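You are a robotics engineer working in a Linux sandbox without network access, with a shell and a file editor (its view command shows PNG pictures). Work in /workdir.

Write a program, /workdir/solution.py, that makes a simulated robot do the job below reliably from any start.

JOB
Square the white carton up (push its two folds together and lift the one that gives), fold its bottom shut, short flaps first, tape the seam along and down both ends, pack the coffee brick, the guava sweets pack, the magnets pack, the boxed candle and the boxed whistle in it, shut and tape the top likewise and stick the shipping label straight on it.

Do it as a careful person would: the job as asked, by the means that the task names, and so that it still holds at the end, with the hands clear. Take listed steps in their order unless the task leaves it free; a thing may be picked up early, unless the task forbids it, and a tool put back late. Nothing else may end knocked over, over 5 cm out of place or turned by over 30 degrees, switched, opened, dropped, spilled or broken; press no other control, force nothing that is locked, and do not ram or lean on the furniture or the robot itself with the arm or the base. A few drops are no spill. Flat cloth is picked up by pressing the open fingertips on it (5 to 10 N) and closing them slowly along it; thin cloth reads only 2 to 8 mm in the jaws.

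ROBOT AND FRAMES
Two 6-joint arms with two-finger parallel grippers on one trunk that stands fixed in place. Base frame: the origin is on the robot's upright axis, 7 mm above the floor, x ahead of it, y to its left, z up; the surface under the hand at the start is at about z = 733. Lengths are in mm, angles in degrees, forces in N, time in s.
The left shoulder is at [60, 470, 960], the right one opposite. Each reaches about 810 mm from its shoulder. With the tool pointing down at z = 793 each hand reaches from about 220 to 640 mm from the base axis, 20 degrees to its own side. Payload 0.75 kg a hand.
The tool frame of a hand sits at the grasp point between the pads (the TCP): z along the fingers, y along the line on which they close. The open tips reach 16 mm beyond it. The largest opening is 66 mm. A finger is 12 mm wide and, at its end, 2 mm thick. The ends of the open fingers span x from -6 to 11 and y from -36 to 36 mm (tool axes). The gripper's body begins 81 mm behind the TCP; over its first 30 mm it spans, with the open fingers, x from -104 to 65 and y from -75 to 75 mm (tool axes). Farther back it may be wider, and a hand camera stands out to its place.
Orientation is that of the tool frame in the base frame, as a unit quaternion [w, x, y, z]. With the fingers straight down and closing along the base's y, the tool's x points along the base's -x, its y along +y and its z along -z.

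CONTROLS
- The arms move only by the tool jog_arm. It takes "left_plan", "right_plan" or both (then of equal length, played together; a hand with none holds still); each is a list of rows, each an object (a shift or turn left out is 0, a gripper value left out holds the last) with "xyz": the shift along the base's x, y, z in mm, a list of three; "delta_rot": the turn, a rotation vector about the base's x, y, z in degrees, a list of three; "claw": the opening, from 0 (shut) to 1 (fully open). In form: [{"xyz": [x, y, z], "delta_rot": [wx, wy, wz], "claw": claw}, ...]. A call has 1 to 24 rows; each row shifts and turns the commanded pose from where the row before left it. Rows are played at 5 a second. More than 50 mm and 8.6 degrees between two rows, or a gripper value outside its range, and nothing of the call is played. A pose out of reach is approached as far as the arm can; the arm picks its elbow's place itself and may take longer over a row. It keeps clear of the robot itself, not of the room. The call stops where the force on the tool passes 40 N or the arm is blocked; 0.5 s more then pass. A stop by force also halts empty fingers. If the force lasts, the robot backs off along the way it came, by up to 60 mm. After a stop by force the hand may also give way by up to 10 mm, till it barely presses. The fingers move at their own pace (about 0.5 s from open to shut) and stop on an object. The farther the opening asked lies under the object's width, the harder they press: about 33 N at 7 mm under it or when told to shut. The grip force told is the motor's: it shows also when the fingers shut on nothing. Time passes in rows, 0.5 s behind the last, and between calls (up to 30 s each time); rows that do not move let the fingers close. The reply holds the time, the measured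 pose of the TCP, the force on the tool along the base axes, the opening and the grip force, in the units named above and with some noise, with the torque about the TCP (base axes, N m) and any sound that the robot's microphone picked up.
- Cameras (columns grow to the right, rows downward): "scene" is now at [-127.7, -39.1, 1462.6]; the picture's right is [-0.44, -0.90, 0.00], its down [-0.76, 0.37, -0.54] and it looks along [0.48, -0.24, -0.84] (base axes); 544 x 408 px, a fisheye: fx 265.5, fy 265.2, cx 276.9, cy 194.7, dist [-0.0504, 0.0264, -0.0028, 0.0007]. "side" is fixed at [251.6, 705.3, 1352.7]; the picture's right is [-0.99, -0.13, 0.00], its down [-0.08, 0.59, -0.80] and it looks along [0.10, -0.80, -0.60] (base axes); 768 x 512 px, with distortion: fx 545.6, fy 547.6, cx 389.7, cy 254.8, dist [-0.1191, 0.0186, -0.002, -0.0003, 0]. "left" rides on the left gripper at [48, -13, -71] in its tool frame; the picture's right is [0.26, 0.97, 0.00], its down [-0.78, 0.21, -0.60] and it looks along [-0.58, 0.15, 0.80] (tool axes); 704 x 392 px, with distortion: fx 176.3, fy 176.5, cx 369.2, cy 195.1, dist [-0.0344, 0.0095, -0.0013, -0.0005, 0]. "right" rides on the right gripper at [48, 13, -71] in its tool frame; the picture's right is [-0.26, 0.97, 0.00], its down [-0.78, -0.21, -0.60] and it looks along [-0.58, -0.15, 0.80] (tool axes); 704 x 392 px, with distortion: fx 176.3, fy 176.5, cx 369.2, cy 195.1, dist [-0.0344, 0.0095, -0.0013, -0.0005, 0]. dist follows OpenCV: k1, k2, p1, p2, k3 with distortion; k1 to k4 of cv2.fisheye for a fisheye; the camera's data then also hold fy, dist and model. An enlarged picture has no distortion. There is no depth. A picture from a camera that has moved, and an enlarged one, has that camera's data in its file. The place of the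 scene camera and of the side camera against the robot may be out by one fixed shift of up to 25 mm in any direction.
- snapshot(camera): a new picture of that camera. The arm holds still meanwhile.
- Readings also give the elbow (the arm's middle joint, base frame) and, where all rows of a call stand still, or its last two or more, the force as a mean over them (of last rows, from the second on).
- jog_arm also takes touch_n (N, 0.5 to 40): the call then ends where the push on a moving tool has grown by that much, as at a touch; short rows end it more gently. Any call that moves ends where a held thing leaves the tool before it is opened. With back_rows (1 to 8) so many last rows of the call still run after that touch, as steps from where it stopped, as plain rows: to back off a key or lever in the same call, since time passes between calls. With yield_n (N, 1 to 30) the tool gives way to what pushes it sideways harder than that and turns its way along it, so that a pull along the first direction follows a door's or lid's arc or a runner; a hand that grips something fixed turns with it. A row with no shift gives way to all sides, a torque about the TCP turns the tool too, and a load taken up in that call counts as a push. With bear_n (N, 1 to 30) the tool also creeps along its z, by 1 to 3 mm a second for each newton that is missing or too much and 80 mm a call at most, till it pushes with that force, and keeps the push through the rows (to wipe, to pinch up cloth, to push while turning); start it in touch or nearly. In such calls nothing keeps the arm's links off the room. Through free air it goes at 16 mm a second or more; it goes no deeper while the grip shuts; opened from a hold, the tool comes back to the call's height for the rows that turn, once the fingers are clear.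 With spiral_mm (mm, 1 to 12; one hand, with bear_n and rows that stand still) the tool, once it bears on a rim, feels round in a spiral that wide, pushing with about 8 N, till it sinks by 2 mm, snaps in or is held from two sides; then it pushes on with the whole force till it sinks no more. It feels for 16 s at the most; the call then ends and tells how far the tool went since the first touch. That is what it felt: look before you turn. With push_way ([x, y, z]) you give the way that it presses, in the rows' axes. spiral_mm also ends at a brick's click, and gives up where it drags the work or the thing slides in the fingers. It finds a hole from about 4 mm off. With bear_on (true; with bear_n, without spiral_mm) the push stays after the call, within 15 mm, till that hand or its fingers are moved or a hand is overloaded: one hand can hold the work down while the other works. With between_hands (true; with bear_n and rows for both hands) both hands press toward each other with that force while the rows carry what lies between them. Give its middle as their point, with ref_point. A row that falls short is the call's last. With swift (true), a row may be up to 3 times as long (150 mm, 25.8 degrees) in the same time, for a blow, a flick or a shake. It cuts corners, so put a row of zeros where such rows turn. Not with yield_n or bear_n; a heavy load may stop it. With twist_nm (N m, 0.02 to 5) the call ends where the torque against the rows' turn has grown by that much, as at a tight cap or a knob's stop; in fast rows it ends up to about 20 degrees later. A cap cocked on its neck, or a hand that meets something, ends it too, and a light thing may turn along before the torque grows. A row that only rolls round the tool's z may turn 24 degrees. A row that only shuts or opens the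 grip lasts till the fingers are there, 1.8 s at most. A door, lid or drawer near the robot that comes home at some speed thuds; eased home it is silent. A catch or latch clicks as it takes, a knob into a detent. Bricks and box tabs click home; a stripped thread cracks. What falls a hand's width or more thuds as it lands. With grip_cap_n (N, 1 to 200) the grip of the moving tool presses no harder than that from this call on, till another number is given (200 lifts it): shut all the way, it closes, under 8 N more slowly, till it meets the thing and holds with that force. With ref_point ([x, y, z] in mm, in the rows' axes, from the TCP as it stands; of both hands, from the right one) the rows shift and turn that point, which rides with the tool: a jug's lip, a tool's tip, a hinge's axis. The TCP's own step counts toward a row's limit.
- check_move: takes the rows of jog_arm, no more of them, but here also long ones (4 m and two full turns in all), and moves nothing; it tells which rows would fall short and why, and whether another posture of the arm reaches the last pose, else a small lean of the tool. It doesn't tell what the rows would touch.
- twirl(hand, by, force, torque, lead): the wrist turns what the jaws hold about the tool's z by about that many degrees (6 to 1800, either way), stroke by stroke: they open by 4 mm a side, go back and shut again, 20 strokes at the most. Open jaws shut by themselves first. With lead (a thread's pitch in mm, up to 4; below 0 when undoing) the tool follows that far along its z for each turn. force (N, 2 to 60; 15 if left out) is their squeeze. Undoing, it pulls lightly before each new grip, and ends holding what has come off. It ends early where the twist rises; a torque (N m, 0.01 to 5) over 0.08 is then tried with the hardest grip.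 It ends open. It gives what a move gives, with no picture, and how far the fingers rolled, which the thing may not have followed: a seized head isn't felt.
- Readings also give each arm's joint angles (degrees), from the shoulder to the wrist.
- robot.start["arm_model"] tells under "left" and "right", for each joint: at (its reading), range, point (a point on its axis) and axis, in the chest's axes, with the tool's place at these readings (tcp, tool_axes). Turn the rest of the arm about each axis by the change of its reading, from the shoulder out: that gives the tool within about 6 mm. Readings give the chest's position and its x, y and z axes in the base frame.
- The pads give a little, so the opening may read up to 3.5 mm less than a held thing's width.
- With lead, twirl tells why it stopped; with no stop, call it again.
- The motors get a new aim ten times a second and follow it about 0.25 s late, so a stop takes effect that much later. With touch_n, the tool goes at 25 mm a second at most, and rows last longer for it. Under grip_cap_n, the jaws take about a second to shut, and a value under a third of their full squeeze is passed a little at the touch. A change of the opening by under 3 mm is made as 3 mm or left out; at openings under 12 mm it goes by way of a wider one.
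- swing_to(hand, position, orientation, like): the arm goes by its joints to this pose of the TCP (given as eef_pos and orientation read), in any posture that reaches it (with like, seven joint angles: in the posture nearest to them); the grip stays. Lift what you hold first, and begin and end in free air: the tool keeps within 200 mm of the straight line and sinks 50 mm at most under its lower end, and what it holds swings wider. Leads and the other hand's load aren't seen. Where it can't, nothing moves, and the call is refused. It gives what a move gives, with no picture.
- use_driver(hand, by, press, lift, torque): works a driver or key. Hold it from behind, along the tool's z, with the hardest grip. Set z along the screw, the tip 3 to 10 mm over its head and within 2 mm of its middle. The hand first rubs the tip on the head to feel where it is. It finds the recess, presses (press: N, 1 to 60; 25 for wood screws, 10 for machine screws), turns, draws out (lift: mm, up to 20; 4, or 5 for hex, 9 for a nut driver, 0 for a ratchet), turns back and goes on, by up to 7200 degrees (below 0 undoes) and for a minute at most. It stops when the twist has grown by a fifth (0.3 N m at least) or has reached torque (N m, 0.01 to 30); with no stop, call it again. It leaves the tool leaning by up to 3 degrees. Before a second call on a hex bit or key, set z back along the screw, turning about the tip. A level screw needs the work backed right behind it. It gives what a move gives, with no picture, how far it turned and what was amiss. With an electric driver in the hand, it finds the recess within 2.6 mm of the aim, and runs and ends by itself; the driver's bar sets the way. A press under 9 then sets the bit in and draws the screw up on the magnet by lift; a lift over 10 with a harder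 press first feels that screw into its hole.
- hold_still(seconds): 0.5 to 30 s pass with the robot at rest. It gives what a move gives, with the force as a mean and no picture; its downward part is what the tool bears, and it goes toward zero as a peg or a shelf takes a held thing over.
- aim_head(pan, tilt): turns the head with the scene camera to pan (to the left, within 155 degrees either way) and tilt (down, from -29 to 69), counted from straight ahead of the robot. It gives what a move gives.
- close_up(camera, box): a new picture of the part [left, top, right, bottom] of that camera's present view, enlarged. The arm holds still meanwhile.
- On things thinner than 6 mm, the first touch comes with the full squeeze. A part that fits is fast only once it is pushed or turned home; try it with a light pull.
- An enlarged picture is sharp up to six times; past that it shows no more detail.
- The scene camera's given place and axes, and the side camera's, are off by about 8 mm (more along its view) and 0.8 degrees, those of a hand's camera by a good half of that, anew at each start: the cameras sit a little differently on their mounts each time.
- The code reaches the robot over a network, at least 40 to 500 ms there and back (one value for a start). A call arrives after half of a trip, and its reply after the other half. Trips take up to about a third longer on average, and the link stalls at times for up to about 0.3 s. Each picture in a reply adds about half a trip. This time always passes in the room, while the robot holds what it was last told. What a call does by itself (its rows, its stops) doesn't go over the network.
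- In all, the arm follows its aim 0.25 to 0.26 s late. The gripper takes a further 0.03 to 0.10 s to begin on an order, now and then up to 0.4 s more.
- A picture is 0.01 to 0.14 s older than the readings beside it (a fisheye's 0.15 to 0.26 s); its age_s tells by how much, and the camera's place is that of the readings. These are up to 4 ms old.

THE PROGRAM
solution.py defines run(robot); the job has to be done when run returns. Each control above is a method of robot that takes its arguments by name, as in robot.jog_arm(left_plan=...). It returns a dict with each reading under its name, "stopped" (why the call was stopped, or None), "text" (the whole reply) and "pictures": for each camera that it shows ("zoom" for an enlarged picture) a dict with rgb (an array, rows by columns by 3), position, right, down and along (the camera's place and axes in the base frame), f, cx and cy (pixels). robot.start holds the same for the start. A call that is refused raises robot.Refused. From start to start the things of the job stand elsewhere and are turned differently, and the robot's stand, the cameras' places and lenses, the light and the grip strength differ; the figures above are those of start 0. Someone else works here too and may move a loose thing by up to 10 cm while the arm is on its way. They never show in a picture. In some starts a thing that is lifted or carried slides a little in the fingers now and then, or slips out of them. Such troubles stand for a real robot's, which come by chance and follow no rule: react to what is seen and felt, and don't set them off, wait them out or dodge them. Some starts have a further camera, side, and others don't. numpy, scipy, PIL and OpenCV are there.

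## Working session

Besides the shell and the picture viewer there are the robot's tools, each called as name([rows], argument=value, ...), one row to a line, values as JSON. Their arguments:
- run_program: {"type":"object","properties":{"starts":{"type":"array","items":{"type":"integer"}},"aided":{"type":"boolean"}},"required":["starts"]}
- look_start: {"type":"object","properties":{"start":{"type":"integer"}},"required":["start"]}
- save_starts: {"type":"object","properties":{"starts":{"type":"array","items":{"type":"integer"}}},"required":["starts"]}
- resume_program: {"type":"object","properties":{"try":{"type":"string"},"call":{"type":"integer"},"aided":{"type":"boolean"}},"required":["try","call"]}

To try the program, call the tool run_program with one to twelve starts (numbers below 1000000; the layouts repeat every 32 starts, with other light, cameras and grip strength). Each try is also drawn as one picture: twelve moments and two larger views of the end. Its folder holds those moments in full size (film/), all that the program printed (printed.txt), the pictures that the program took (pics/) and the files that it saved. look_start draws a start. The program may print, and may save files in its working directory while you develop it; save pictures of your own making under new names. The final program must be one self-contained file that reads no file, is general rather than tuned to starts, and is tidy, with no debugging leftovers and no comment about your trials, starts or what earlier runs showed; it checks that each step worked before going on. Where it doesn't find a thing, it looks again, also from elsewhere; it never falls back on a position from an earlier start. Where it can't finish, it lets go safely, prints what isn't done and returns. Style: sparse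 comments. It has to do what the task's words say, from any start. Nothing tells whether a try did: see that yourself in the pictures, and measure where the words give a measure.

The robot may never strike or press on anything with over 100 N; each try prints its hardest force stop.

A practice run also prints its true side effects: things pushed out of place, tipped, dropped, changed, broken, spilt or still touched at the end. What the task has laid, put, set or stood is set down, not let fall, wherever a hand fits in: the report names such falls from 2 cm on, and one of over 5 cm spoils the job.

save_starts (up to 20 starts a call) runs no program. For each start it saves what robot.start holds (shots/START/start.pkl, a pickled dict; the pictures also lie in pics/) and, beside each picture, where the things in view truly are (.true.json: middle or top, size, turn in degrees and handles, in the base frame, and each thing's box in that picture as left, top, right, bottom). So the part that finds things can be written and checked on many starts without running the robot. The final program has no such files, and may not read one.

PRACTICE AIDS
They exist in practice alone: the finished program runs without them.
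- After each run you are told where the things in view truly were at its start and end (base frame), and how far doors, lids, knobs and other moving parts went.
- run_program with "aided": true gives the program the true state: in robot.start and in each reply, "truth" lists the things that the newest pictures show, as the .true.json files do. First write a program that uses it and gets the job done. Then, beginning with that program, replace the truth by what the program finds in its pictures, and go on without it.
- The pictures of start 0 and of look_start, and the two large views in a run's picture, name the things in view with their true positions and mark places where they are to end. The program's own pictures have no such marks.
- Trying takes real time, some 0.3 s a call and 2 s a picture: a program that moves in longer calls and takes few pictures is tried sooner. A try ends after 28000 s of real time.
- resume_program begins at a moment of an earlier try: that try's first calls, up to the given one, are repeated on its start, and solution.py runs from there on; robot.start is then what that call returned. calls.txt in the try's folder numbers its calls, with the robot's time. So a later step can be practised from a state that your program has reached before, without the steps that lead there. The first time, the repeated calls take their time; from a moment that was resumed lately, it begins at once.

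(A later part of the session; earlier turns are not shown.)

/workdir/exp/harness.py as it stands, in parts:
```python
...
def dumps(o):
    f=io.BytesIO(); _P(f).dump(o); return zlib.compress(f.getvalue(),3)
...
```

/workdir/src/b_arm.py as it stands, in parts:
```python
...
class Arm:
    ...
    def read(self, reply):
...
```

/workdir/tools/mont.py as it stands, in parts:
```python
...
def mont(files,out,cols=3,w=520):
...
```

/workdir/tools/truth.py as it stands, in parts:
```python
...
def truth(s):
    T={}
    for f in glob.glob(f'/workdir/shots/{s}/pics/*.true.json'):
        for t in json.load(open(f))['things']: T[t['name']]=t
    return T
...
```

```bash
cd /workdir && cat src/c_camera.py src/d_calib.py exp/harness.py exp/e4.py tools/build.py tools/last.sh tools/load.py
```

```text
# ---------------------------------------------------------------- pictures


class Picture:
    def __init__(self, data):
        self.data = data
        self.rgb = np.ascontiguousarray(data["rgb"], np.uint8)
        self.focal = vec(data["f"], data.get("fy", data["f"]))
        self.centre = vec(data["cx"], data["cy"])
        self.dist = data.get("dist")
        R = np.stack([data["right"], data["down"], data["along"]], 1)
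        self.pose = self.read_pose = pose(data["position"], rot(rotvec(R)))
        self.read_q = None

    def copy(self):
        return Picture(self.data)

    @property
    def eye(self):
        return self.pose[:3, 3]

    def project(self, points, T=None):
        c = apply(inv(self.pose if T is None else T), points)
        depth = np.maximum(c[..., 2], 1e-3)
        x, y, k = c[..., 0] / depth, c[..., 1] / depth, self.dist
        r2 = x * x + y * y
        if k is not None and self.data.get("model") == "fisheye":
            r = np.sqrt(r2) + 1e-12
            t = np.arctan(r)
            scale = t * np.polyval([k[3], k[2], k[1], k[0], 1], t * t) / r
            x, y = x * scale, y * scale
        elif k is not None:
            r2 = np.minimum(r2, 9)
            scale = np.polyval([k[4], k[1], k[0], 1], r2)
            skew = 2 * (k[2] * np.clip(y, -3, 3) + k[3] * np.clip(x, -3, 3))
            x, y = x * (scale + skew) + k[3] * r2, y * (scale + skew) + k[2] * r2
        return np.stack([x, y], -1) * self.focal + self.centre

    def on_level(self, uv, z, T=None):
        """Where the rays through pixels of an enlarged picture meet a level plane."""
        T = self.pose if T is None else T
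        xy = (np.asarray(uv, float) - self.centre) / self.focal
        rays = np.concatenate([xy, np.ones_like(xy[..., :1])], -1) @ T[:3, :3].T
        return T[:3, 3] + rays * ((z - T[2, 3]) / rays[..., 2:])

    def sample(self, points, image=None):
        uv = np.clip(self.project(points), -1e4, 1e4).astype(np.float32)
        return cv2.remap(self.rgb if image is None else image, uv[..., 0], uv[..., 1], cv2.INTER_CUBIC)


class Plan:
    """A grid on a level plane, for views from straight above."""

    def __init__(self, z, low=(100, -720), high=(860, 620), cell=1.5):
        self.z, self.low, self.cell = z, vec(*low), cell
        rows, columns = np.indices(np.int32((vec(*high) - low) / cell))
        self.points = self.point(rows, columns)

    def point(self, row, column):
        return np.stack([self.low[0] + row * self.cell, self.low[1] + column * self.cell, 0.0 * row + self.z], -1)


def blur(image, sigma):
    return cv2.GaussianBlur(image, (0, 0), sigma)


def hsv(rgb):
    return np.moveaxis(cv2.cvtColor(rgb, cv2.COLOR_RGB2HSV).astype(float), -1, 0)
# ---------------------------------------------------------------- calibration on the table's grain

PARKED = vec(-5, -22, 104, 0, 98, 0)
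SURVEY = [(30, 5, 110, 0, 60, 160), (52, 10, 115, -59, 41, 73), (18, 35, 66, 48, 100, 88), (12, 10, 120, 50, 72, -10),
          (0, 24, 80, 26, 100, -101), (61, 6, 119, -70, 61, -108)]
TIP_CORNERS = np.array([[x, y, TIP] for y in (-33.0, 33.0) for x in (8.2, -1.5)])


def grain(picture, plan):
    """The table's grain seen from above, and where it shows."""
    view = picture.sample(plan.points)
    h, s, v = hsv(blur(view, 2))
    uv = picture.project(plan.points)
    a, b = np.gradient(uv, axis=0), np.gradient(uv, axis=1)
    sharp = np.abs(a[..., 0] * b[..., 1] - a[..., 1] * b[..., 0]) > 0.15 * plan.cell**2
    wood = (h >= 7) & (h <= 21) & (s > 55) & (s < 200) & (v > 45) & sharp
    wood = cv2.erode(wood.astype(np.float32), np.ones((7, 7)))
    light = np.log(view.astype(np.float32).sum(2) + 10)
    detail = blur(light, 0.8) - blur(light * wood, 3.5) / (blur(wood, 3.5) + 1e-4)
    return np.tanh(detail / 0.05) * wood, wood


def match_grain(picture, plan, reference, half, search, least):
    """Pairs of table points: where a patch lies by this picture, and where by the reference."""
    detail, wood = grain(picture, plan)
    cover = cv2.blur(wood, (2 * half + 1, 2 * half + 1))
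    padded = np.pad(reference, search)
    pairs = []
    for i, j in itertools.product(*[range(half, n - half, 11) for n in wood.shape]):
        if cover[i, j] < 0.7:
            continue
        window = padded[i - half:i + half + 1 + 2 * search, j - half:j + half + 1 + 2 * search]
        score = cv2.matchTemplate(window, detail[i - half:i + half + 1, j - half:j + half + 1], cv2.TM_CCORR_NORMED)
        _, top, _, (c, r) = cv2.minMaxLoc(score)
        if least < top < 0.999 and 0 < min(r, c) and max(r, c) < 2 * search:
            dr, dc = peak(*score[r - 1:r + 2, c]), peak(*score[r, c - 1:c + 2])
            pairs.append([plan.point(i, j), plan.point(i + r + dr - search, j + c + dc - search)])
    return np.array(pairs).reshape(-1, 2, 3)


def peak(before, top, after):
    return (before - after) / (2 * (before + after - 2 * top) - 1e-9)


def register(picture, plan, reference):
    """Pixels of a hand's picture with their table points in the reference, or None."""
    start, x = picture.pose, np.zeros(6)
    for half, search, least, slack, trust in ((20, 46, 0.35, 5, 3), (16, 8, 0.4, 2.5, 10), (14, 3, 0.5, 2, 100)):
        pairs = match_grain(picture, plan, reference, half, search, least)
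        if len(pairs) < 20:
            return None
        model = cv2.estimateAffine2D if search > 20 else cv2.findHomography
        good = model(pairs[:, 0, :2].copy(), pairs[:, 1, :2].copy(), method=cv2.RANSAC, ransacReprojThreshold=slack)[1]
        pairs = pairs[good[:, 0] > 0]
        if len(pairs) < 12:
            return None
        pixels, points = picture.project(pairs[:, 0]), pairs[:, 1]
        x = least_squares(lambda x: np.r_[(picture.project(points, nudged(start, x)) - pixels).ravel(),
                                          x * [1, 1, 1, 3, 3, 3] / trust], x, loss="soft_l1").x
        picture.pose = nudged(start, x)
    return (pixels, points) if len(pairs) >= 45 else None


def find_tips(pictures, tool_in_camera):
    """The corners of the open fingertips, which stay dark in all of a hand's pictures."""
    light = np.max([p.rgb.max(2) for p in pictures], 0)
    light = cv2.resize(light, None, fx=4, fy=4, interpolation=cv2.INTER_CUBIC)
    nominal = pictures[0].project(TIP_CORNERS, inv(tool_in_camera))
    u, v = np.int32(4 * nominal.mean(0))
    near = light[max(v - 150, 0):v + 150, max(u - 400, 0):u + 400]
    rows, columns = np.nonzero(light < np.mean(np.percentile(near, [5, 60])))
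    dark = (np.c_[columns, rows] - 1.5) / 4
    corners = []
    for corner, guess in zip(TIP_CORNERS, nominal):
        sx, sy = np.sign(corner[:2])
        edges = [-sx * X, vec(0.35 * sx, 0.4 * sy * (sx > 0), -1)]
        ends = pictures[0].project(corner + np.array(edges), inv(tool_in_camera))
        outward = -unit(unit(ends[0] - guess) + unit(ends[1] - guess))
        close = dark[norm(dark - guess, axis=1) < 35]
        if len(close) < 100:
            return None
        corners.append(close[np.argsort(close @ outward)[-4:]].mean(0) + 0.5 * outward)
    return np.array(corners)


def solve_calibration(body, scene, plan, sightings, tips):
    """Fits the head camera's place, the table's height and each arm's joint and camera errors."""
    spread = np.r_[[20] * 3, [1] * 3, 30, np.tile([1, 0.7, 0.7, 2, 1.5, 2, 4, 4, 4, 0.35, 0.35, 0.35], 2)]
    sightings = [(arm, picture, pixels[::len(pixels) // 45], scene.project(points[::len(pixels) // 45]))
                 for arm, picture, pixels, points in sightings]

    def misses(x):
        own = {arm: x[7 + 12 * k:19 + 12 * k] for k, arm in enumerate(body.arms)}
        mount = {arm: nudged(body.on_tool[arm.name], own[arm][6:]) for arm in body.arms}
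        out = []
        for arm, picture, pixels, in_scene in sightings:
            points = scene.on_level(in_scene, plan.z + x[6], nudged(scene.read_pose, x[:6]))
            camera = arm.forward(picture.read_q + own[arm][:6]) @ mount[arm]
            out.append(0.5 * (picture.project(points, camera) - pixels).ravel())
        for arm, corners in tips.items():
            if corners is not None:
                out.append(2 * (body.views[arm.name].project(TIP_CORNERS, mount[arm]) - corners).ravel())
        return out

    x = np.zeros(31)
    for loss in ("soft_l1", "cauchy"):
        x = least_squares(lambda x: np.concatenate(misses(x) + [x / spread]), x, loss=loss, f_scale=2, x_scale=spread).x
    body.head_error = x[:6]
    for k, arm in enumerate(body.arms):
        arm.aim = arm.aim - arm.error + x[7 + 12 * k:13 + 12 * k]
        arm.error, arm.mount = x[7 + 12 * k:13 + 12 * k], x[13 + 12 * k:19 + 12 * k]
    return plan.z + x[6], [2 * m.std() for m in misses(x)]


def joint_line(q0, q1, step=5.0):
    weights = vec(1.3, 1.3, 1.2, 0.8, 0.8, 0.7)
    n = int(norm((q1 - q0) * weights) / step) + 1
    return [q0 + (q1 - q0) * (i + 1) / n for i in range(n)]


def calibrate(body):
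    """Returns the table's height and the head's enlarged views of the table."""
    body.play(*[stroke(a, between(a.target, pose([*a.target[:2, 3], 1070], DOWN)), OPENING) for a in body.arms])
    body.play(*[Stroke(a, joint_line(a.aim, PARKED)) for a in body.arms])
    body.call("aim_head", pan=0, tilt=55)
    body.call("hold_still", seconds=0.6)
    body.snapshot("scene")
    plan = Plan(741.0)
    scenes = [body.close_up("scene", box_corners([560, 400, 0]) + [480, y, plan.z]) for y in (330, -50, -430)]
    details, woods = zip(*[grain(p, plan) for p in scenes])
    reference = sum(details) / np.maximum(sum(woods), 1)
    pictures, sightings = {a: [] for a in body.arms}, []
    for q in SURVEY:
        body.play(*[Stroke(a, joint_line(a.aim, vec(*q)) + [vec(*q)] * 2) for a in body.arms])
        for arm in body.arms:
            picture = body.snapshot(arm.name)
            pictures[arm].append(picture)
            found = register(picture, plan, reference)
            if found:
                sightings.append((arm, picture, *found))
    body.play(*[Stroke(a, joint_line(a.aim, PARKED)) for a in body.arms])
    if min(sum(s[0] is a for s in sightings) for a in body.arms) < 3:
        raise Failed("the hands' cameras could not be matched to the table")
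    tips = {a: find_tips(pictures[a], inv(body.on_tool[a.name])) for a in body.arms}
    table, misses = solve_calibration(body, scenes[1], plan, sightings, tips)
    log("calib", table, [len(s[2]) for s in sightings], np.array(misses), body.head_error, body.left.error, body.right.error)
    return table, [body.placed("scene", p) for p in scenes]


# ================= development harness
import pickle, io, base64, zlib, time, traceback, json
np.set_printoptions(precision=1,suppress=True,linewidth=220)
_LOG=[]; _PICS=[]; _TRACE=[]
def _fmt(a):
    if isinstance(a,(float,np.floating)): return '%.2f'%a
    return str(a)
def log(*a): _LOG.append('%d t%.0f '%(SPY.n,SPY.t)+' '.join(map(_fmt,a)))
class Spy:
    def __init__(s,robot,n=0):
        s._r=robot; s.start=robot.start; s.Refused=robot.Refused; s.n=n; s.T={}; s.fresh=set(); s.t=robot.start.get('time_s',0); s.note(robot.start)
    def note(s,r):
        if r.get('truth'): s.fresh={t['name'].replace('white carton ','') for t in r['truth']}
        for t in r.get('truth') or []: s.T[t['name'].replace('white carton ','')]=t
    def __getattr__(s,k):
        if k.startswith('__'): raise AttributeError(k)
        def f(**kw):
            r=getattr(s._r,k)(**kw); s.n+=1; s.note(r); s.t=r.get('time_s',s.t); s.last=r
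            _TRACE.append((s.n,k,{a:b for a,b in r.items() if a not in('pictures','text')}))
            if k not in('snapshot','close_up'):
                x=[l for l in r['text'].split('\n') if not l.startswith(('left_','right_','chest','head','time','left joints','right joints'))]
                if x: log('TEXT',x)
            return r
        return f
class _P(pickle.Pickler):
    def persistent_id(s,o):
        if isinstance(o,Spy): return '@spy'
        if isinstance(o,type) and globals().get(o.__name__) is o and o.__module__==__name__: return o.__name__
class _U(pickle.Unpickler):
    def persistent_load(s,n): return SPY if n=='@spy' else globals()[n]
def dumps(o):
    f=io.BytesIO(); _P(f).dump(o); return zlib.compress(f.getvalue(),3)
def loads(b): return _U(io.BytesIO(zlib.decompress(b))).load()
def checkpoint(name,state):
    SPY.hold_still(seconds=.5)
    open('ck_%s_%d.pkl'%(name,SPY.n),'wb').write(dumps((state,SPY.T))); log('CHECKPOINT',name,'real %.0f'%(time.time()-_T0))
def keep(name,*o): open('kp_%04d_%s.pkl'%(SPY.n,name),'wb').write(dumps((o,{k:SPY.T[k] for k in SPY.fresh})))
def shot(b,name,cam='side',at=None,size=300):
    if cam=='side':
        if at is None: rgb=SPY.snapshot(camera='side')['pictures']['side']['rgb']
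        else:
            v=b.views['side']; uv=np.clip(v.project(box_corners([size*.6]*3)+at),0,[768,512])
            rgb=SPY.close_up(camera='side',box=[int(x) for x in np.r_[uv.min(0),uv.max(0)]])['pictures']['zoom']['rgb']
    else: rgb=(b.snapshot(cam) if at is None else b.close_up(cam,box_corners([size*.6]*3)+at)).rgb
    cv2.imwrite('v_%04d_%s.jpg'%(SPY.n,name),np.array(rgb,np.uint8)[...,::-1])
def angles():
    n=['right wall']+[a+' '+b+' flap' for b in('bottom','top') for a in('left','right','front','back')]
    v=['%.0f'%SPY.T[k]['now']+('' if k in SPY.fresh else '?') if k in SPY.T else '-' for k in n]
    c=SPY.T.get('white carton',{})
    return 'W%s/%s B[%s] T[%s] at %s y%s t%s%s'%(v[0],SPY.T.get('back wall',{}).get('now'),' '.join(v[1:5]),' '.join(v[5:]),c.get('centre'),c.get('yaw'),c.get('tilt'),'' if 'white carton' in SPY.fresh else '?')
def run(robot):
    global SPY,_T0
    _T0=time.time(); SPY=Spy(robot,RESUME[1] if RESUME else 0); state=None
    if RESUME:
        state,T=loads(base64.b64decode(RESUME[0])); SPY.T={**T,**SPY.T}
    try: main(SPY,state)
    except Exception:
        log(traceback.format_exc()); print(traceback.format_exc()[-300:])
    log('END real %.0f'%(time.time()-_T0))
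    open('log.txt','w').write('\n'.join(_LOG)+'\n'); pickle.dump(_TRACE,open('trace.pkl','wb'))
def goto(b,*pairs,width=None):
    S=[]
    for a,T in pairs:
        P=a.postures(T)
        if not P: raise Failed(f'{a.name} no posture {T}')
        q=min(P,key=lambda q:np.abs(q-a.aim).sum()+1000*(q[4]*a.aim[4]<0)); S.append(Stroke(a,joint_line(a.aim,q),width))
    b.play(*S)
def err(a): return offset(a.target,a.pose)
def main(robot,st):
    if st is None:
        b=Body(robot); table,scenes=calibrate(b); keep('scenes',scenes,table)
        for v in b.views.values(): v.rgb[:]=0; v.data=dict(v.data,rgb=v.rgb)
        checkpoint('cal',(b,table))
    else: b,table=st
    L,R=b.arms
    shot(b,'flat','scene',vec(380,-80,780),600)
    c=SPY.T['white carton']; F=pose([*c['centre'][:2],table],rz(c['yaw']+90))
    lp=lambda y,z,t: F@pose([0,y,z],rx(-t)@rz(90)@DOWN)@pose([-3,0,-TIP])
    rp=lambda y,z,t: F@pose([0,y,z],rx(t)@rz(-90)@DOWN)@pose([-3,0,-TIP])
    flip=pose([6,0,0],rz(180))
    goto(b,(L,lp(140,70,30)@flip),(R,rp(-312,70,30)@flip),width=66)
    log(err(L),err(R),L.q,R.q)
    b.play(stroke(L,between(L.target,lp(140,6,30)@flip,10)),stroke(R,between(R.target,rp(-312,6,30)@flip,10)))
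    log(err(L),err(R)); b.settle(L,R); log(err(L),err(R))
    shot(b,'l','left'); shot(b,'r','right')
    b.play(stroke(L,between(L.target,lp(127,5,30)@flip,4)),stroke(R,between(R.target,rp(-297,5,30)@flip,4)),learn=False)
    shot(b,'touch','scene',vec(380,-80,780),600); log(angles(),err(L),err(R))
    def arc(a):
        u=vec(-cos(a),sin(a)); n=vec(-sin(a),-cos(a)); p=vec(-120,4)+u*170+n*4
        p=p+np.array([np.interp(a,[2,20,60,90],[-7,0,0,-5]),np.interp(a,[2,20,60,90],[-1,-10,-15,-15])])
        return rp(*p,30)@flip
    a0=2
    for a in (3,8,14,22,35,50,70,90):
        f=np.interp(a,[0,14,50],[4,4,0])
        b.play(stroke(L,[L.target],push=pushing(-f*F[:3,1])),stroke(R,[arc(t) for t in np.linspace(a0,a,6)[1:]],push=pushing(f*F[:3,1]))); a0=a
        log(a,angles(),err(L),err(R),R.force)
        if a in(14,50,90): shot(b,'a%d'%a,'scene',vec(380,-80,820),600)
    checkpoint('sq',(b,table,F))
    for a in (80,70,60,45,30):
        b.play(stroke(R,[arc(t) for t in np.linspace(a0,a,5)[1:]]),learn=False); a0=a; log(a,angles(),err(R),R.force)
    shot(b,'end','scene',vec(380,-80,820),600)
import sys,glob,base64,re
src='\n\n'.join(open(f).read() for f in sorted(glob.glob('/workdir/src/*.py')))
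res='None'
if len(sys.argv)>2:
    f=sorted(glob.glob(f'/workdir/runs/{sys.argv[2]}*/ck_{sys.argv[3]}_*.pkl'))[0]; n=int(re.findall(r'_(\d+).pkl',f)[0])
    res='(%r,%d)'%(base64.b64encode(open(f,'rb').read()).decode(),n); print('resume',f.split('/')[3],n,len(res))
out=src+open('/workdir/exp/harness.py').read()+open(f'/workdir/exp/{sys.argv[1]}.py').read()+'\nRESUME='+res+'\n'
compile(out,'solution.py','exec'); open('/workdir/solution.py','w').write(out)
#!/bin/bash
# usage: last.sh [cols] [w] [rundir-prefix]
d=$(ls -d /workdir/runs/${3}* | tail -1); echo $d; cut -c1-260 $d/log.txt
ls $d/v_*.jpg >/dev/null 2>&1 && python3 /workdir/tools/mont.py ${1:-4} ${2:-450} $d/v_*.jpg
import glob,pickle,sys,json,time
sys.path.insert(0,'/workdir/tools')
from truth import *
from mont import mont
for _f in sorted(glob.glob('/workdir/src/*.py')): exec(compile(open(_f).read(),_f,'exec'))
np.set_printoptions(precision=2,suppress=True,linewidth=200)
```

View /workdir/start0/pics/000_side.png

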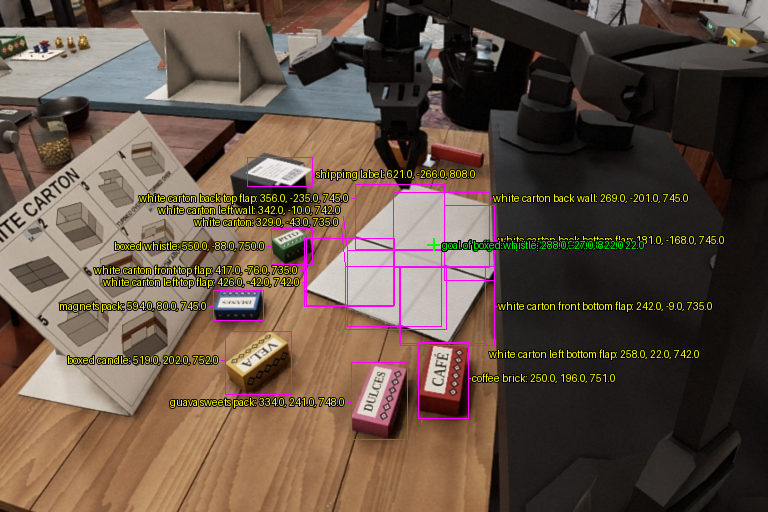

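View /workdir/start0/pics/000_scene.png

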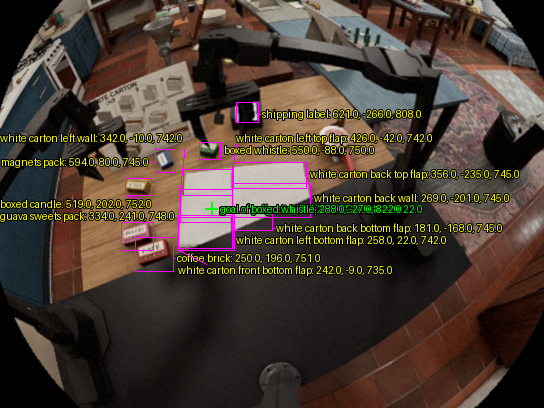

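```bash
cd /workdir && ls runs/008_start25 runs/008_start25/film view; cat runs/008_start25/log.txt | cut -c1-250; python3 -c "
import json
d=json.load(open('shots/0/pics/000_scene.true.json')) if __import__('os').path.exists('shots/0/pics/000_scene.true.json') else None
print(json.dumps(d)[:6000])"; ls shots/0 shots/0/*
```

```text
runs/008_start25:
calls.txt
ck_cal_34.pkl
ck_sq_55.pkl
film
film.png
kp_0033_scenes.pkl
log.txt
pics
printed.txt
solution.py
trace.pkl
v_0035_flat.jpg
v_0040_l.jpg
v_0041_r.jpg
v_0043_touch.jpg
v_0047_a14.jpg
v_0051_a50.jpg
v_0054_a90.jpg
v_0061_end.jpg

runs/008_start25/film:
00_0s.png
01_7s.png
02_17s.png
03_26s.png
04_46s.png
05_52s.png
06_68s.png
07_79s.png
08_92s.png
09_98s.png
10_110s.png
11_112s.png

view:
cal.pkl
m.png
reg.pkl
33 t70 calib 737.98 [285, 202, 173, 118, 314, 241, 224, 119, 181, 140, 312, 272] [ 0.4  0.4  0.4  0.5  0.2  0.3  0.5  0.6  0.4  0.6  0.4  0.3 15.6  1.3] [-6.3 15.1  4.1 -0.2  0.1  0.6] [ 1.8  0.8 -1.2 -4.  -1.2  3.4] [ 0.1 -0.  -0.2 -0.9 -0.7  0.8]
34 t73 CHECKPOINT cal real 57
37 t80 [-10.4   5.8 -11.3   1.2   2.1  -0.2] [-12.9  -3.3  -5.4  -1.5   2.7   0.9] [ 32.3  26.  110.3  44.1  37.7 -91.5] [  11.4   18.1  123.    42.8   44.6 -111.4]
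38 t82 [-0.6  0.5 -0.9  0.3 -0.1 -0.4] [-2.  -1.5  0.3 -0.7  0.4  0.5]
39 t83 [ 0.3 -0.6 -0.7 -0.1 -0.1 -0. ] [-0.8 -0.4 -0.3 -0.3  0.2  0.2]
43 t86 W2/178.0 B[0 -0 0? 0] T[0 -0 - 0?] at [395.0, 13.0, 738.0] y-90.0 t0 [-0.6  1.1 -0.3  0.1  0.2  0.1] [-0.2 -1.3 -1.   0.1 -0.2 -0.2]
44 t88 3 W2/178.0 B[0 -0 0 0?] T[0 -0 - 0?] at [394.0, 18.0, 739.0] y-90.0 t0 [-2.5 -7.5  2.6 -0.4 -0.1 -0.5] [-2.6  5.7  0.5  0.3  0.2  0.4] [ 0.8 -9.3 -4.6]
45 t90 8 W2/178.0 B[0 -0 0 0?] T[0 -0 - 0?] at [394.0, 18.0, 742.0] y-90.0 t2 [-2.4 -7.4  2.5 -0.3 -0.2 -0.6] [-1.2  2.9  0.7  0.2  0.   0.1] [  0.  -10.2  -5.2]
46 t92 14 W12/168.4 B[0 -0 0 0?] T[0 -0 - 0?] at [394.0, 18.0, 738.0] y-90.0 t0 [-1.9 -6.4  2.3 -0.3 -0.1 -0.4] [ 0.   0.9 -0.1  0.4 -0.1 -0.1] [ -1.8 -13.5  -3.5]
48 t94 22 W19/161.2 B[0 -0 0 0?] T[0 -0 - 0?] at [396.0, 19.0, 738.0] y-90.0 t0 [-0.5 -5.8  2.6 -0.3 -0.4 -0.8] [ 1.7 -1.4  1.1  0.3 -0.3 -0.1] [ -0.5 -17.2  -1.8]
49 t96 35 W23/156.6 B[0 -0 0 0?] T[0 -6 - 0?] at [396.0, 21.0, 742.0] y-90.0 t2 [ 0.7 -3.6  2.8 -0.3 -0.4 -0.9] [  2.9 -10.3  -6.7  -0.3  -0.2  -0.3] [ -0.1 -18.5  -7.9]
50 t98 50 W45/134.8 B[0 -0 0 0?] T[0 -3 - 0?] at [398.0, 22.0, 738.0] y-91.0 t0 [ 4.   0.8  3.8 -0.3 -0.2 -0.2] [ 6.2 -4.4  3.   1.2 -0.4 -0.9] [ -0.6 -10.2  -0.2]
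52 t100 70 W68/111.9 B[0 -0 0 0?] T[0 -1 - 0?] at [398.0, 22.0, 738.0] y-91.0 t0 [ 7.1  6.6  0.8  0.2 -0.7 -0.2] [ 7.2  1.5 11.3  2.8 -0.7 -0.9] [ -3.8 -11.1  13.8]
53 t102 90 W78/101.6 B[0 -0 0? 0?] T[0 -1 - -0] at [400.0, 22.0, 738.0] y-91.0 t0 [10.3 10.9 -0.2  0.2 -1.1 -0.4] [ 22.4 -23.   10.    1.4  -1.6  -1.3] [ -4.6 -35.5  17.5]
55 t103 CHECKPOINT sq real 90
56 t105 80 W78/102.3 B[0 -0 0 0?] T[0 -1 - -0?] at [400.0, 21.0, 738.0] y-91.0 t0 [ 6.5  1.4 12.1  3.  -0.6 -1. ] [ 8.  -2.6  8.7]
57 t107 70 W70/110.4 B[0 -0 0 0?] T[0 -1 - -0?] at [399.0, 19.0, 738.0] y-91.0 t0 [ 5.6  3.8 13.   3.  -0.7 -0.9] [ 5.5 -2.2  8.8]
58 t108 60 W59/120.8 B[0 -0 0 0?] T[0 -1 - -0?] at [399.0, 20.0, 738.0] y-91.0 t0 [ 5.2  1.1 12.2  2.6 -0.6 -0.9] [ 5.2 -4.2  9.1]
59 t110 45 W42/138.3 B[0 -0 0 0?] T[0 8 - -0?] at [399.0, 21.0, 739.0] y-90.0 t0 [ 4.3 -2.7  5.1  1.8 -0.9 -0.8] [ 1.3 -8.7 12.6]
60 t112 30 W28/151.8 B[0 -0 1 0?] T[0 21 - -0?] at [399.0, 22.0, 739.0] y-90.0 t1 [ 4.   1.2  6.2  1.6 -0.6 -1.2] [ 2.8 -1.9 12.1]
61 t112 END real 102
{"time_s": 0.0, "things": [{"name": "white carton", "centre": [329.0, -43.0, 735.0], "size": [240.0, 101.0, 4.0], "yaw": -111.0, "tilt": 0, "foot_top_z": [733.0, 737.0]}, {"name": "coffee brick", "centre": [250.0, 196.0, 751.0], "size": [100.0, 55.0, 36.0], "yaw": -95.0, "tilt": 0, "foot_top_z": [733.0, 769.0], "box": [135, 237, 173, 271]}, {"name": "white carton inside", "top": [288.0, -27.0, 822.0], "size": [228.0, 158.0], "yaw": -111.0}, {"name": "guava sweets pack", "centre": [334.0, 241.0, 748.0], "size": [100.0, 50.0, 30.0], "yaw": -98.0, "tilt": 0, "foot_top_z": [733.0, 763.0], "box": [121, 222, 153, 250]}, {"name": "magnets pack", "centre": [594.0, 80.0, 745.0], "size": [70.0, 50.0, 24.0], "yaw": 8.0, "tilt": 0, "foot_top_z": [733.0, 757.0],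 "box": [155, 149, 175, 172]}, {"name": "boxed candle", "centre": [519.0, 202.0, 752.0], "size": [85.0, 40.0, 38.0], "yaw": 58.0, "tilt": 0, "foot_top_z": [733.0, 771.0], "box": [125, 178, 151, 195]}, {"name": "boxed whistle", "centre": [550.0, -88.0, 750.0], "size": [60.0, 45.0, 34.0], "yaw": -132.0, "tilt": 0, "foot_top_z": [733.0, 767.0], "box": [199, 142, 220, 159]}, {"name": "shipping label", "centre": [621.0, -266.0, 808.0], "size": [76.0, 114.0, 0.0], "yaw": -109.0, "tilt": 0, "foot_top_z": [808.0, 809.0], "box": [236, 102, 258, 122]}, {"name": "white carton back wall", "centre": [269.0, -201.0, 745.0], "moves": "turns", "axis": [-0.93, 0.36, 0.0], "pivot": [226.0, -314.0, 743.0], "now": 178.0, "shut_open": [90.0, 0.0], "box": [232, 183, 310, 217]}, {"name": "white carton back bottom flap", "centre": [181.0, -168.0, 745.0], "handles": [[135.0, -192.0, 745.0]], "moves": "turns", "axis": [-0.36, -0.93, 0.0], "pivot": [221.0, -183.0, 745.0], "now": 0.0, "shut_open": [90.0, 0.0], "box": [234, 213, 272, 230]}, {"name": "white carton left bottom flap", "centre": [258.0, 22.0, 742.0], "handles": [[216.0, 9.0, 743.0]], "moves": "turns", "axis": [-0.36, -0.93, 0.03], "pivot": [298.0, 7.0, 742.0], "now": 0.0, "shut_open": [90.0, 0.0], "box": [178, 215, 232, 248]}, {"name": "white carton front bottom flap", "centre": [242.0, -9.0, 735.0], "handles": [[223.0, 40.0, 735.0]], "moves": "turns", "axis": [0.36, 0.93, 0.0], "pivot": [282.0, -25.0, 735.0], "now": 0.0, "shut_open": [90.0, 0.0], "box": [178, 217, 234, 250]}, {"name": "white carton left wall", "centre": [342.0, -10.0, 742.0], "moves": "turns", "axis": [-0.93, 0.36, 0.0], "pivot": [311.0, -89.0, 743.0], "now": 2.0, "shut_open": [90.0, 0.0], "box": [180, 189, 232, 222]}, {"name": "white carton back top flap", "centre": [356.0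, -235.0, 745.0], "handles": [[389.0, -247.0, 745.0]], "moves": "turns", "axis": [0.36, 0.93, 0.0], "pivot": [316.0, -220.0, 745.0], "now": 0.0, "shut_open": [90.0, 0.0], "box": [233, 162, 306, 188]}, {"name": "white carton front top flap", "centre": [417.0, -76.0, 735.0], "handles": [[449.0, -89.0, 735.0]], "moves": "turns", "axis": [-0.36, -0.93, 0.0], "pivot": [377.0, -61.0, 735.0], "now": 0.0, "shut_open": [90.0, 0.0]}, {"name": "white carton left top flap", "centre": [426.0, -42.0, 742.0], "handles": [[458.0, -55.0, 742.0]], "moves": "turns", "axis": [0.36, 0.93, -0.03], "pivot": [386.0, -27.0, 742.0], "now": 0.0, "shut_open": [90.0, 0.0], "box": [183, 169, 232, 195]}]}
shots/0/start.pkl

shots/0:
pics
start.pkl

shots/0/pics:
000_left.json
000_left.png
000_left.true.json
000_right.json
000_right.png
000_right.true.json
000_scene.json
000_scene.png
000_scene.true.json
000_side.json
000_side.png
000_side.true.json
```

```bash
cd /workdir && ls runs/003_start0 runs/003_start0/pics runs/004_start0 runs/004_start0/pics runs/005_start1 runs/007_start1 | tr '\n' ' '; cat tools/mont.py tools/truth.py; python3 - <<'E'
import sys; sys.path.insert(0,'tools')
from truth import *
for s in (1,3): 
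    T=truth(s)
    for k in T:
        if 'gun' in k or 'tape' in k or 'feeder' in k: print(T[k])
E
```

```text
runs/003_start0: calls.txt film film.png pics printed.txt solution.py  runs/003_start0/pics: 000_left.json 000_left.png 000_right.json 000_right.png 000_scene.json 000_scene.png 000_side.json 000_side.png 001_zoom.json 001_zoom.png 002_zoom.json 002_zoom.png 003_zoom.json 003_zoom.png 006_scene.json 006_scene.png 007_zoom.json 007_zoom.png 008_right.json 008_right.png 009_side.json 009_side.png  runs/004_start0: calls.txt film film.png pics printed.txt solution.py  runs/004_start0/pics: 000_left.json 000_left.png 000_right.json 000_right.png 000_scene.json 000_scene.png 000_side.json 000_side.png 004_scene.json 004_scene.png 005_zoom.json 005_zoom.png 007_side.json 007_side.png 008_zoom.json 008_zoom.png 010_scene.json 010_scene.png 011_zoom.json 011_zoom.png 012_right.json 012_right.png 013_zoom.json 013_zoom.png 015_right.json 015_right.png 016_zoom.json 016_zoom.png 019_right.json 019_right.png 020_zoom.json 020_zoom.png 022_right.json 022_right.png 023_zoom.json 023_zoom.png 025_right.json 025_right.png 026_zoom.json 026_zoom.png 029_left.json 029_left.png 030_zoom.json 030_zoom.png  runs/005_start1: calls.txt film film.png pics printed.txt solution.py  runs/007_start1: calls.txt film film.png log.pkl pics printed.txt solution.py import sys,glob,cv2,numpy as np,os
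def mont(files,out,cols=3,w=520):
    ims=[]
    for f in files:
        im=cv2.imread(f) if isinstance(f,str) else f
        s=w/im.shape[1]; im=cv2.resize(im,None,fx=s,fy=s,interpolation=cv2.INTER_AREA if s<1 else cv2.INTER_CUBIC)
        if isinstance(f,str): cv2.putText(im,os.path.basename(f)[:-4],(4,16),0,0.5,(0,255,255),1)
        ims.append(im[:,:w])
    rows=[]
    for i in range(0,len(ims),cols):
        r=ims[i:i+cols]; h=max(x.shape[0] for x in r)
        row=np.zeros((h,w*cols,3),np.uint8)
        for j,x in enumerate(r): row[:x.shape[0],j*w:j*w+x.shape[1]]=x
        rows.append(row)
    cv2.imwrite(out,np.vstack(rows))
if __name__=='__main__':
    mont(sys.argv[3:],'/workdir/view/m.png',int(sys.argv[1]),int(sys.argv[2]))
import json,glob,pickle
def truth(s):
    T={}
    for f in glob.glob(f'/workdir/shots/{s}/pics/*.true.json'):
        for t in json.load(open(f))['things']: T[t['name']]=t
    return T
def start(s): return pickle.load(open(f'/workdir/shots/{s}/start.pkl','rb'))
```

```bash
cd /workdir && d=runs/004_start0/pics; python3 tools/mont.py 3 620 $d/011_zoom.png $d/013_zoom.png $d/016_zoom.png $d/020_zoom.png $d/023_zoom.png $d/026_zoom.png  $d/030_zoom.png $d/005_zoom.png $d/008_zoom.png; python3 - <<'E'
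import sys; sys.path.insert(0,'tools')
from truth import *
n=0
for s in range(32): 
    T=truth(s)
    for k in T:
        if ('gun' in k or 'tape' in k or 'feeder' in k or 'disp' in k) and n<3: print(s,T[k]); n+=1
E
```

```text
2 {'name': 'label feeder', 'centre': [490.0, -409.0, 777.0], 'size': [120.0, 118.0, 75.0], 'yaw': -108.0, 'tilt': 0, 'foot_top_z': [739.0, 814.0], 'box': [29, 105, 175, 178]}
4 {'name': 'red tape gun', 'centre': [471.0, -307.0, 778.0], 'size': [307.0, 125.0, 58.0], 'yaw': 13.0, 'tilt': 0, 'foot_top_z': [749.0, 807.0], 'handles': [[384.0, -344.0, 778.0]]}
6 {'name': 'red tape gun', 'centre': [415.0, -503.0, 768.0], 'size': [307.0, 125.0, 58.0], 'yaw': -12.0, 'tilt': 0, 'foot_top_z': [739.0, 797.0], 'handles': [[320.0, -500.0, 768.0]]}
```

View /workdir/view/m.png

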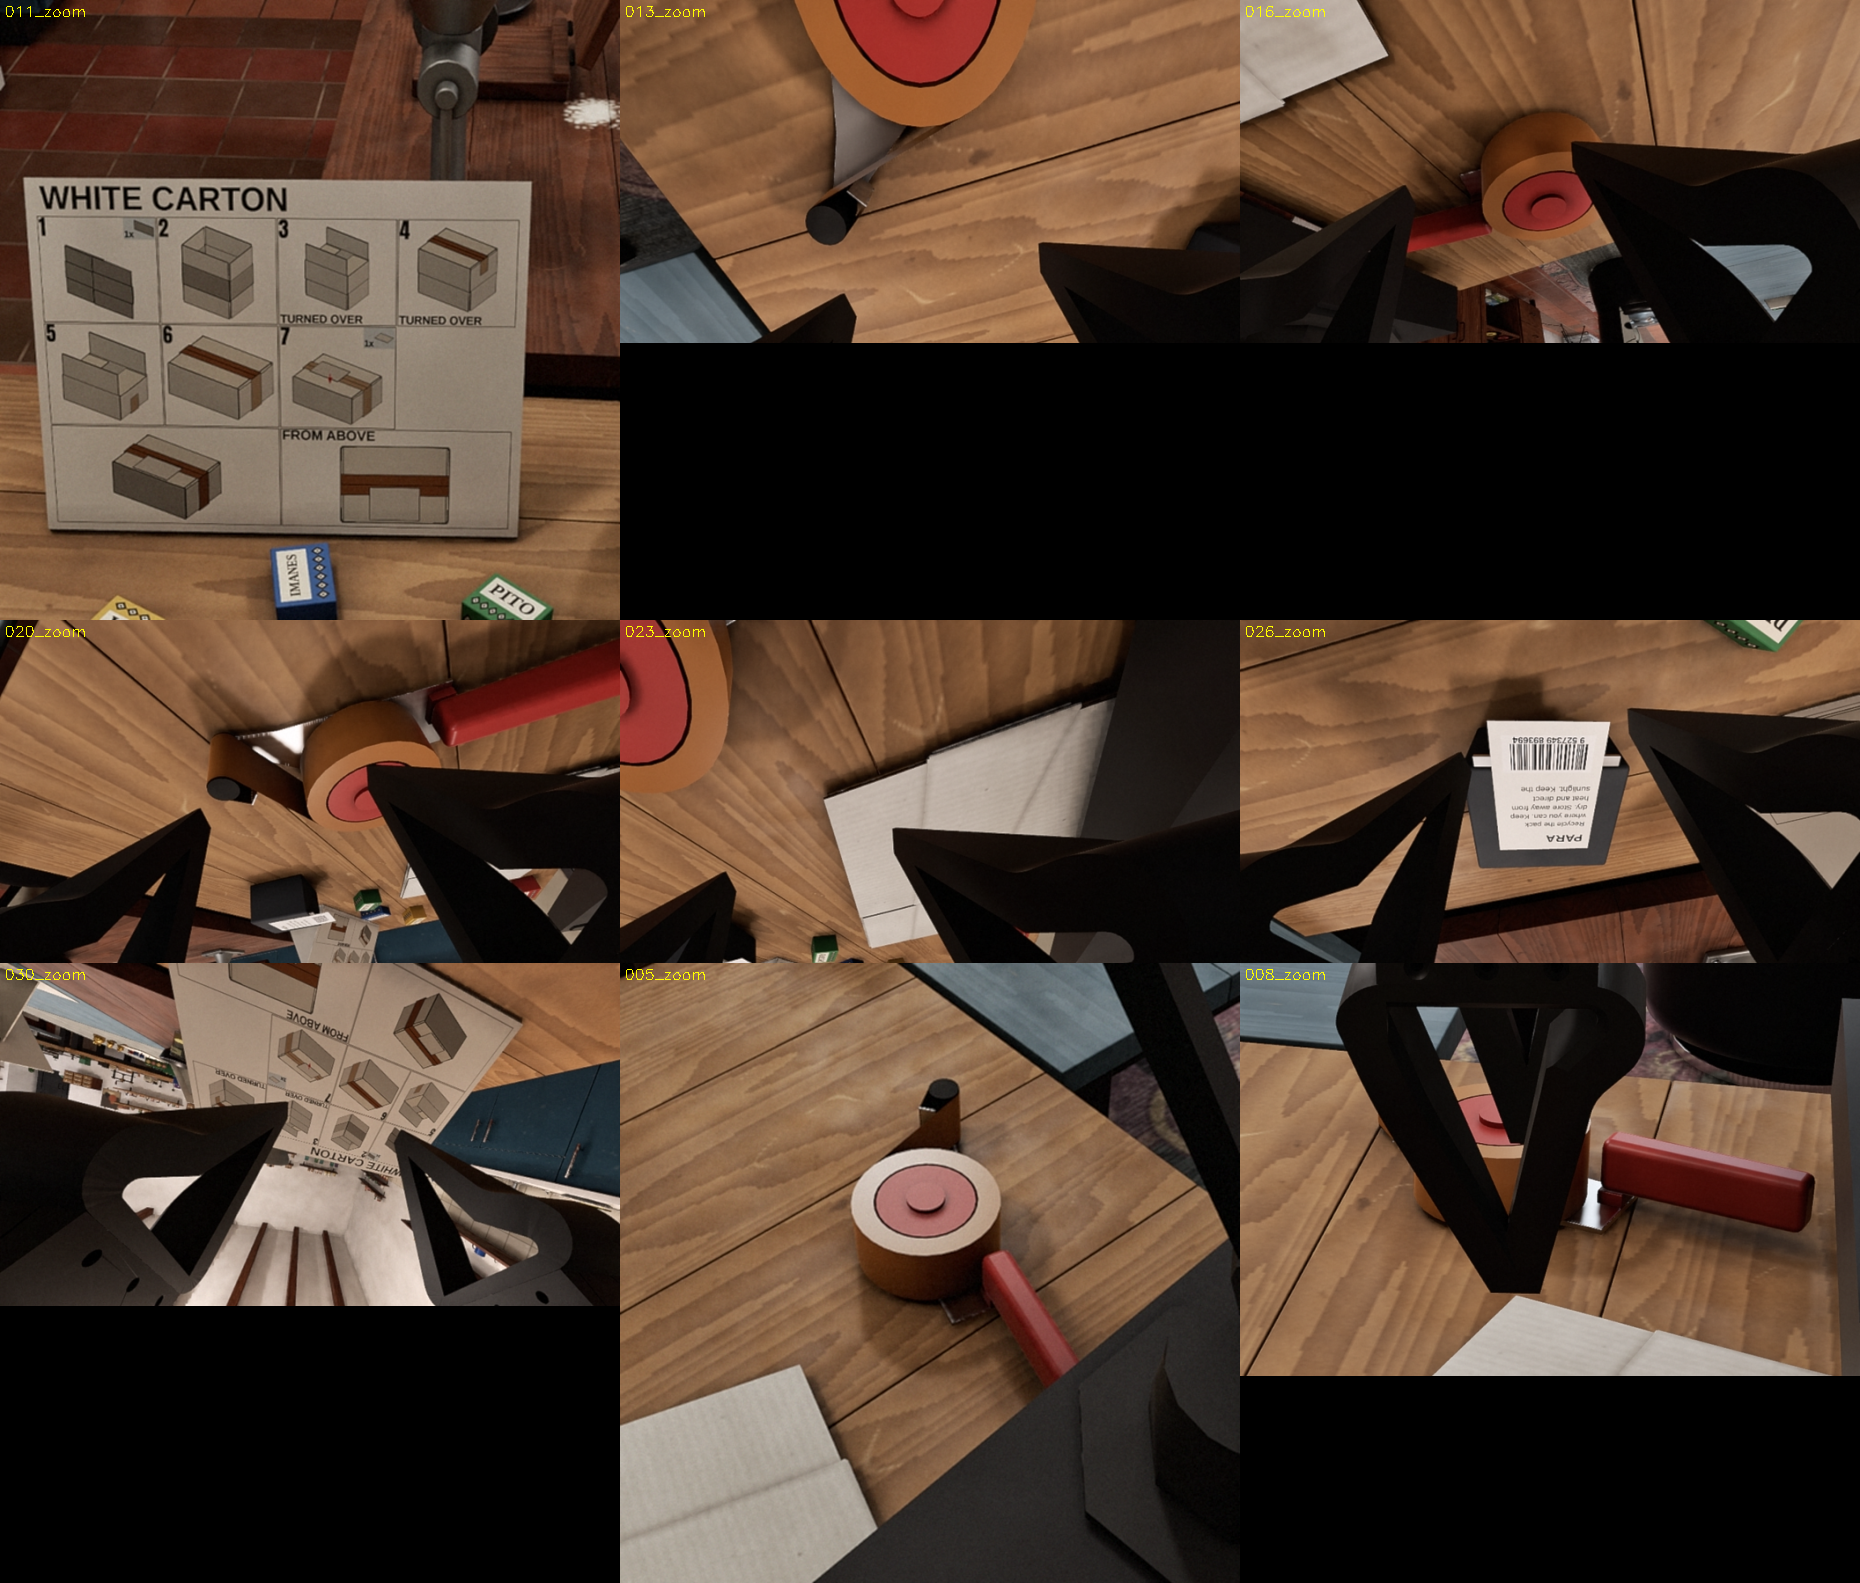

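```bash
cd /workdir && ls runs/008_start25/pics | tr '\n' ' '; python3 - <<'E'
exec(open('tools/load.py').read())
ims=[]
for h in ('left','right'):
    fs=sorted(glob.glob(f'runs/008_start25/pics/*_{h}.png'))[1:7]
    P=[cv2.imread(f) for f in fs]
    light=np.max([p.max(2) for p in P],0)
    ims.append(cv2.cvtColor(light[100:330,220:520],cv2.COLOR_GRAY2BGR))
    ims.append(np.median(P,0).astype(np.uint8)[100:330,220:520])
mont(ims,'view/m.png',2,700)
E
```

```text
000_left.json 000_left.png 000_right.json 000_right.png 000_scene.json 000_scene.png 000_side.json 000_side.png 007_scene.json 007_scene.png 008_zoom.json 008_zoom.png 009_zoom.json 009_zoom.png 010_zoom.json 010_zoom.png 014_left.json 014_left.png 015_right.json 015_right.png 019_left.json 019_left.png 020_right.json 020_right.png 024_left.json 024_left.png 025_right.json 025_right.png 028_left.json 028_left.png 029_right.json 029_right.png 032_left.json 032_left.png 033_right.json 033_right.png 037_left.json 037_left.png 038_right.json 038_right.png 043_zoom.json 043_zoom.png 049_left.json 049_left.png 050_right.json 050_right.png 053_zoom.json 053_zoom.png 058_zoom.json 058_zoom.png 063_zoom.json 063_zoom.png 066_zoom.json 066_zoom.png 075_zoom.json 075_zoom.png 
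```

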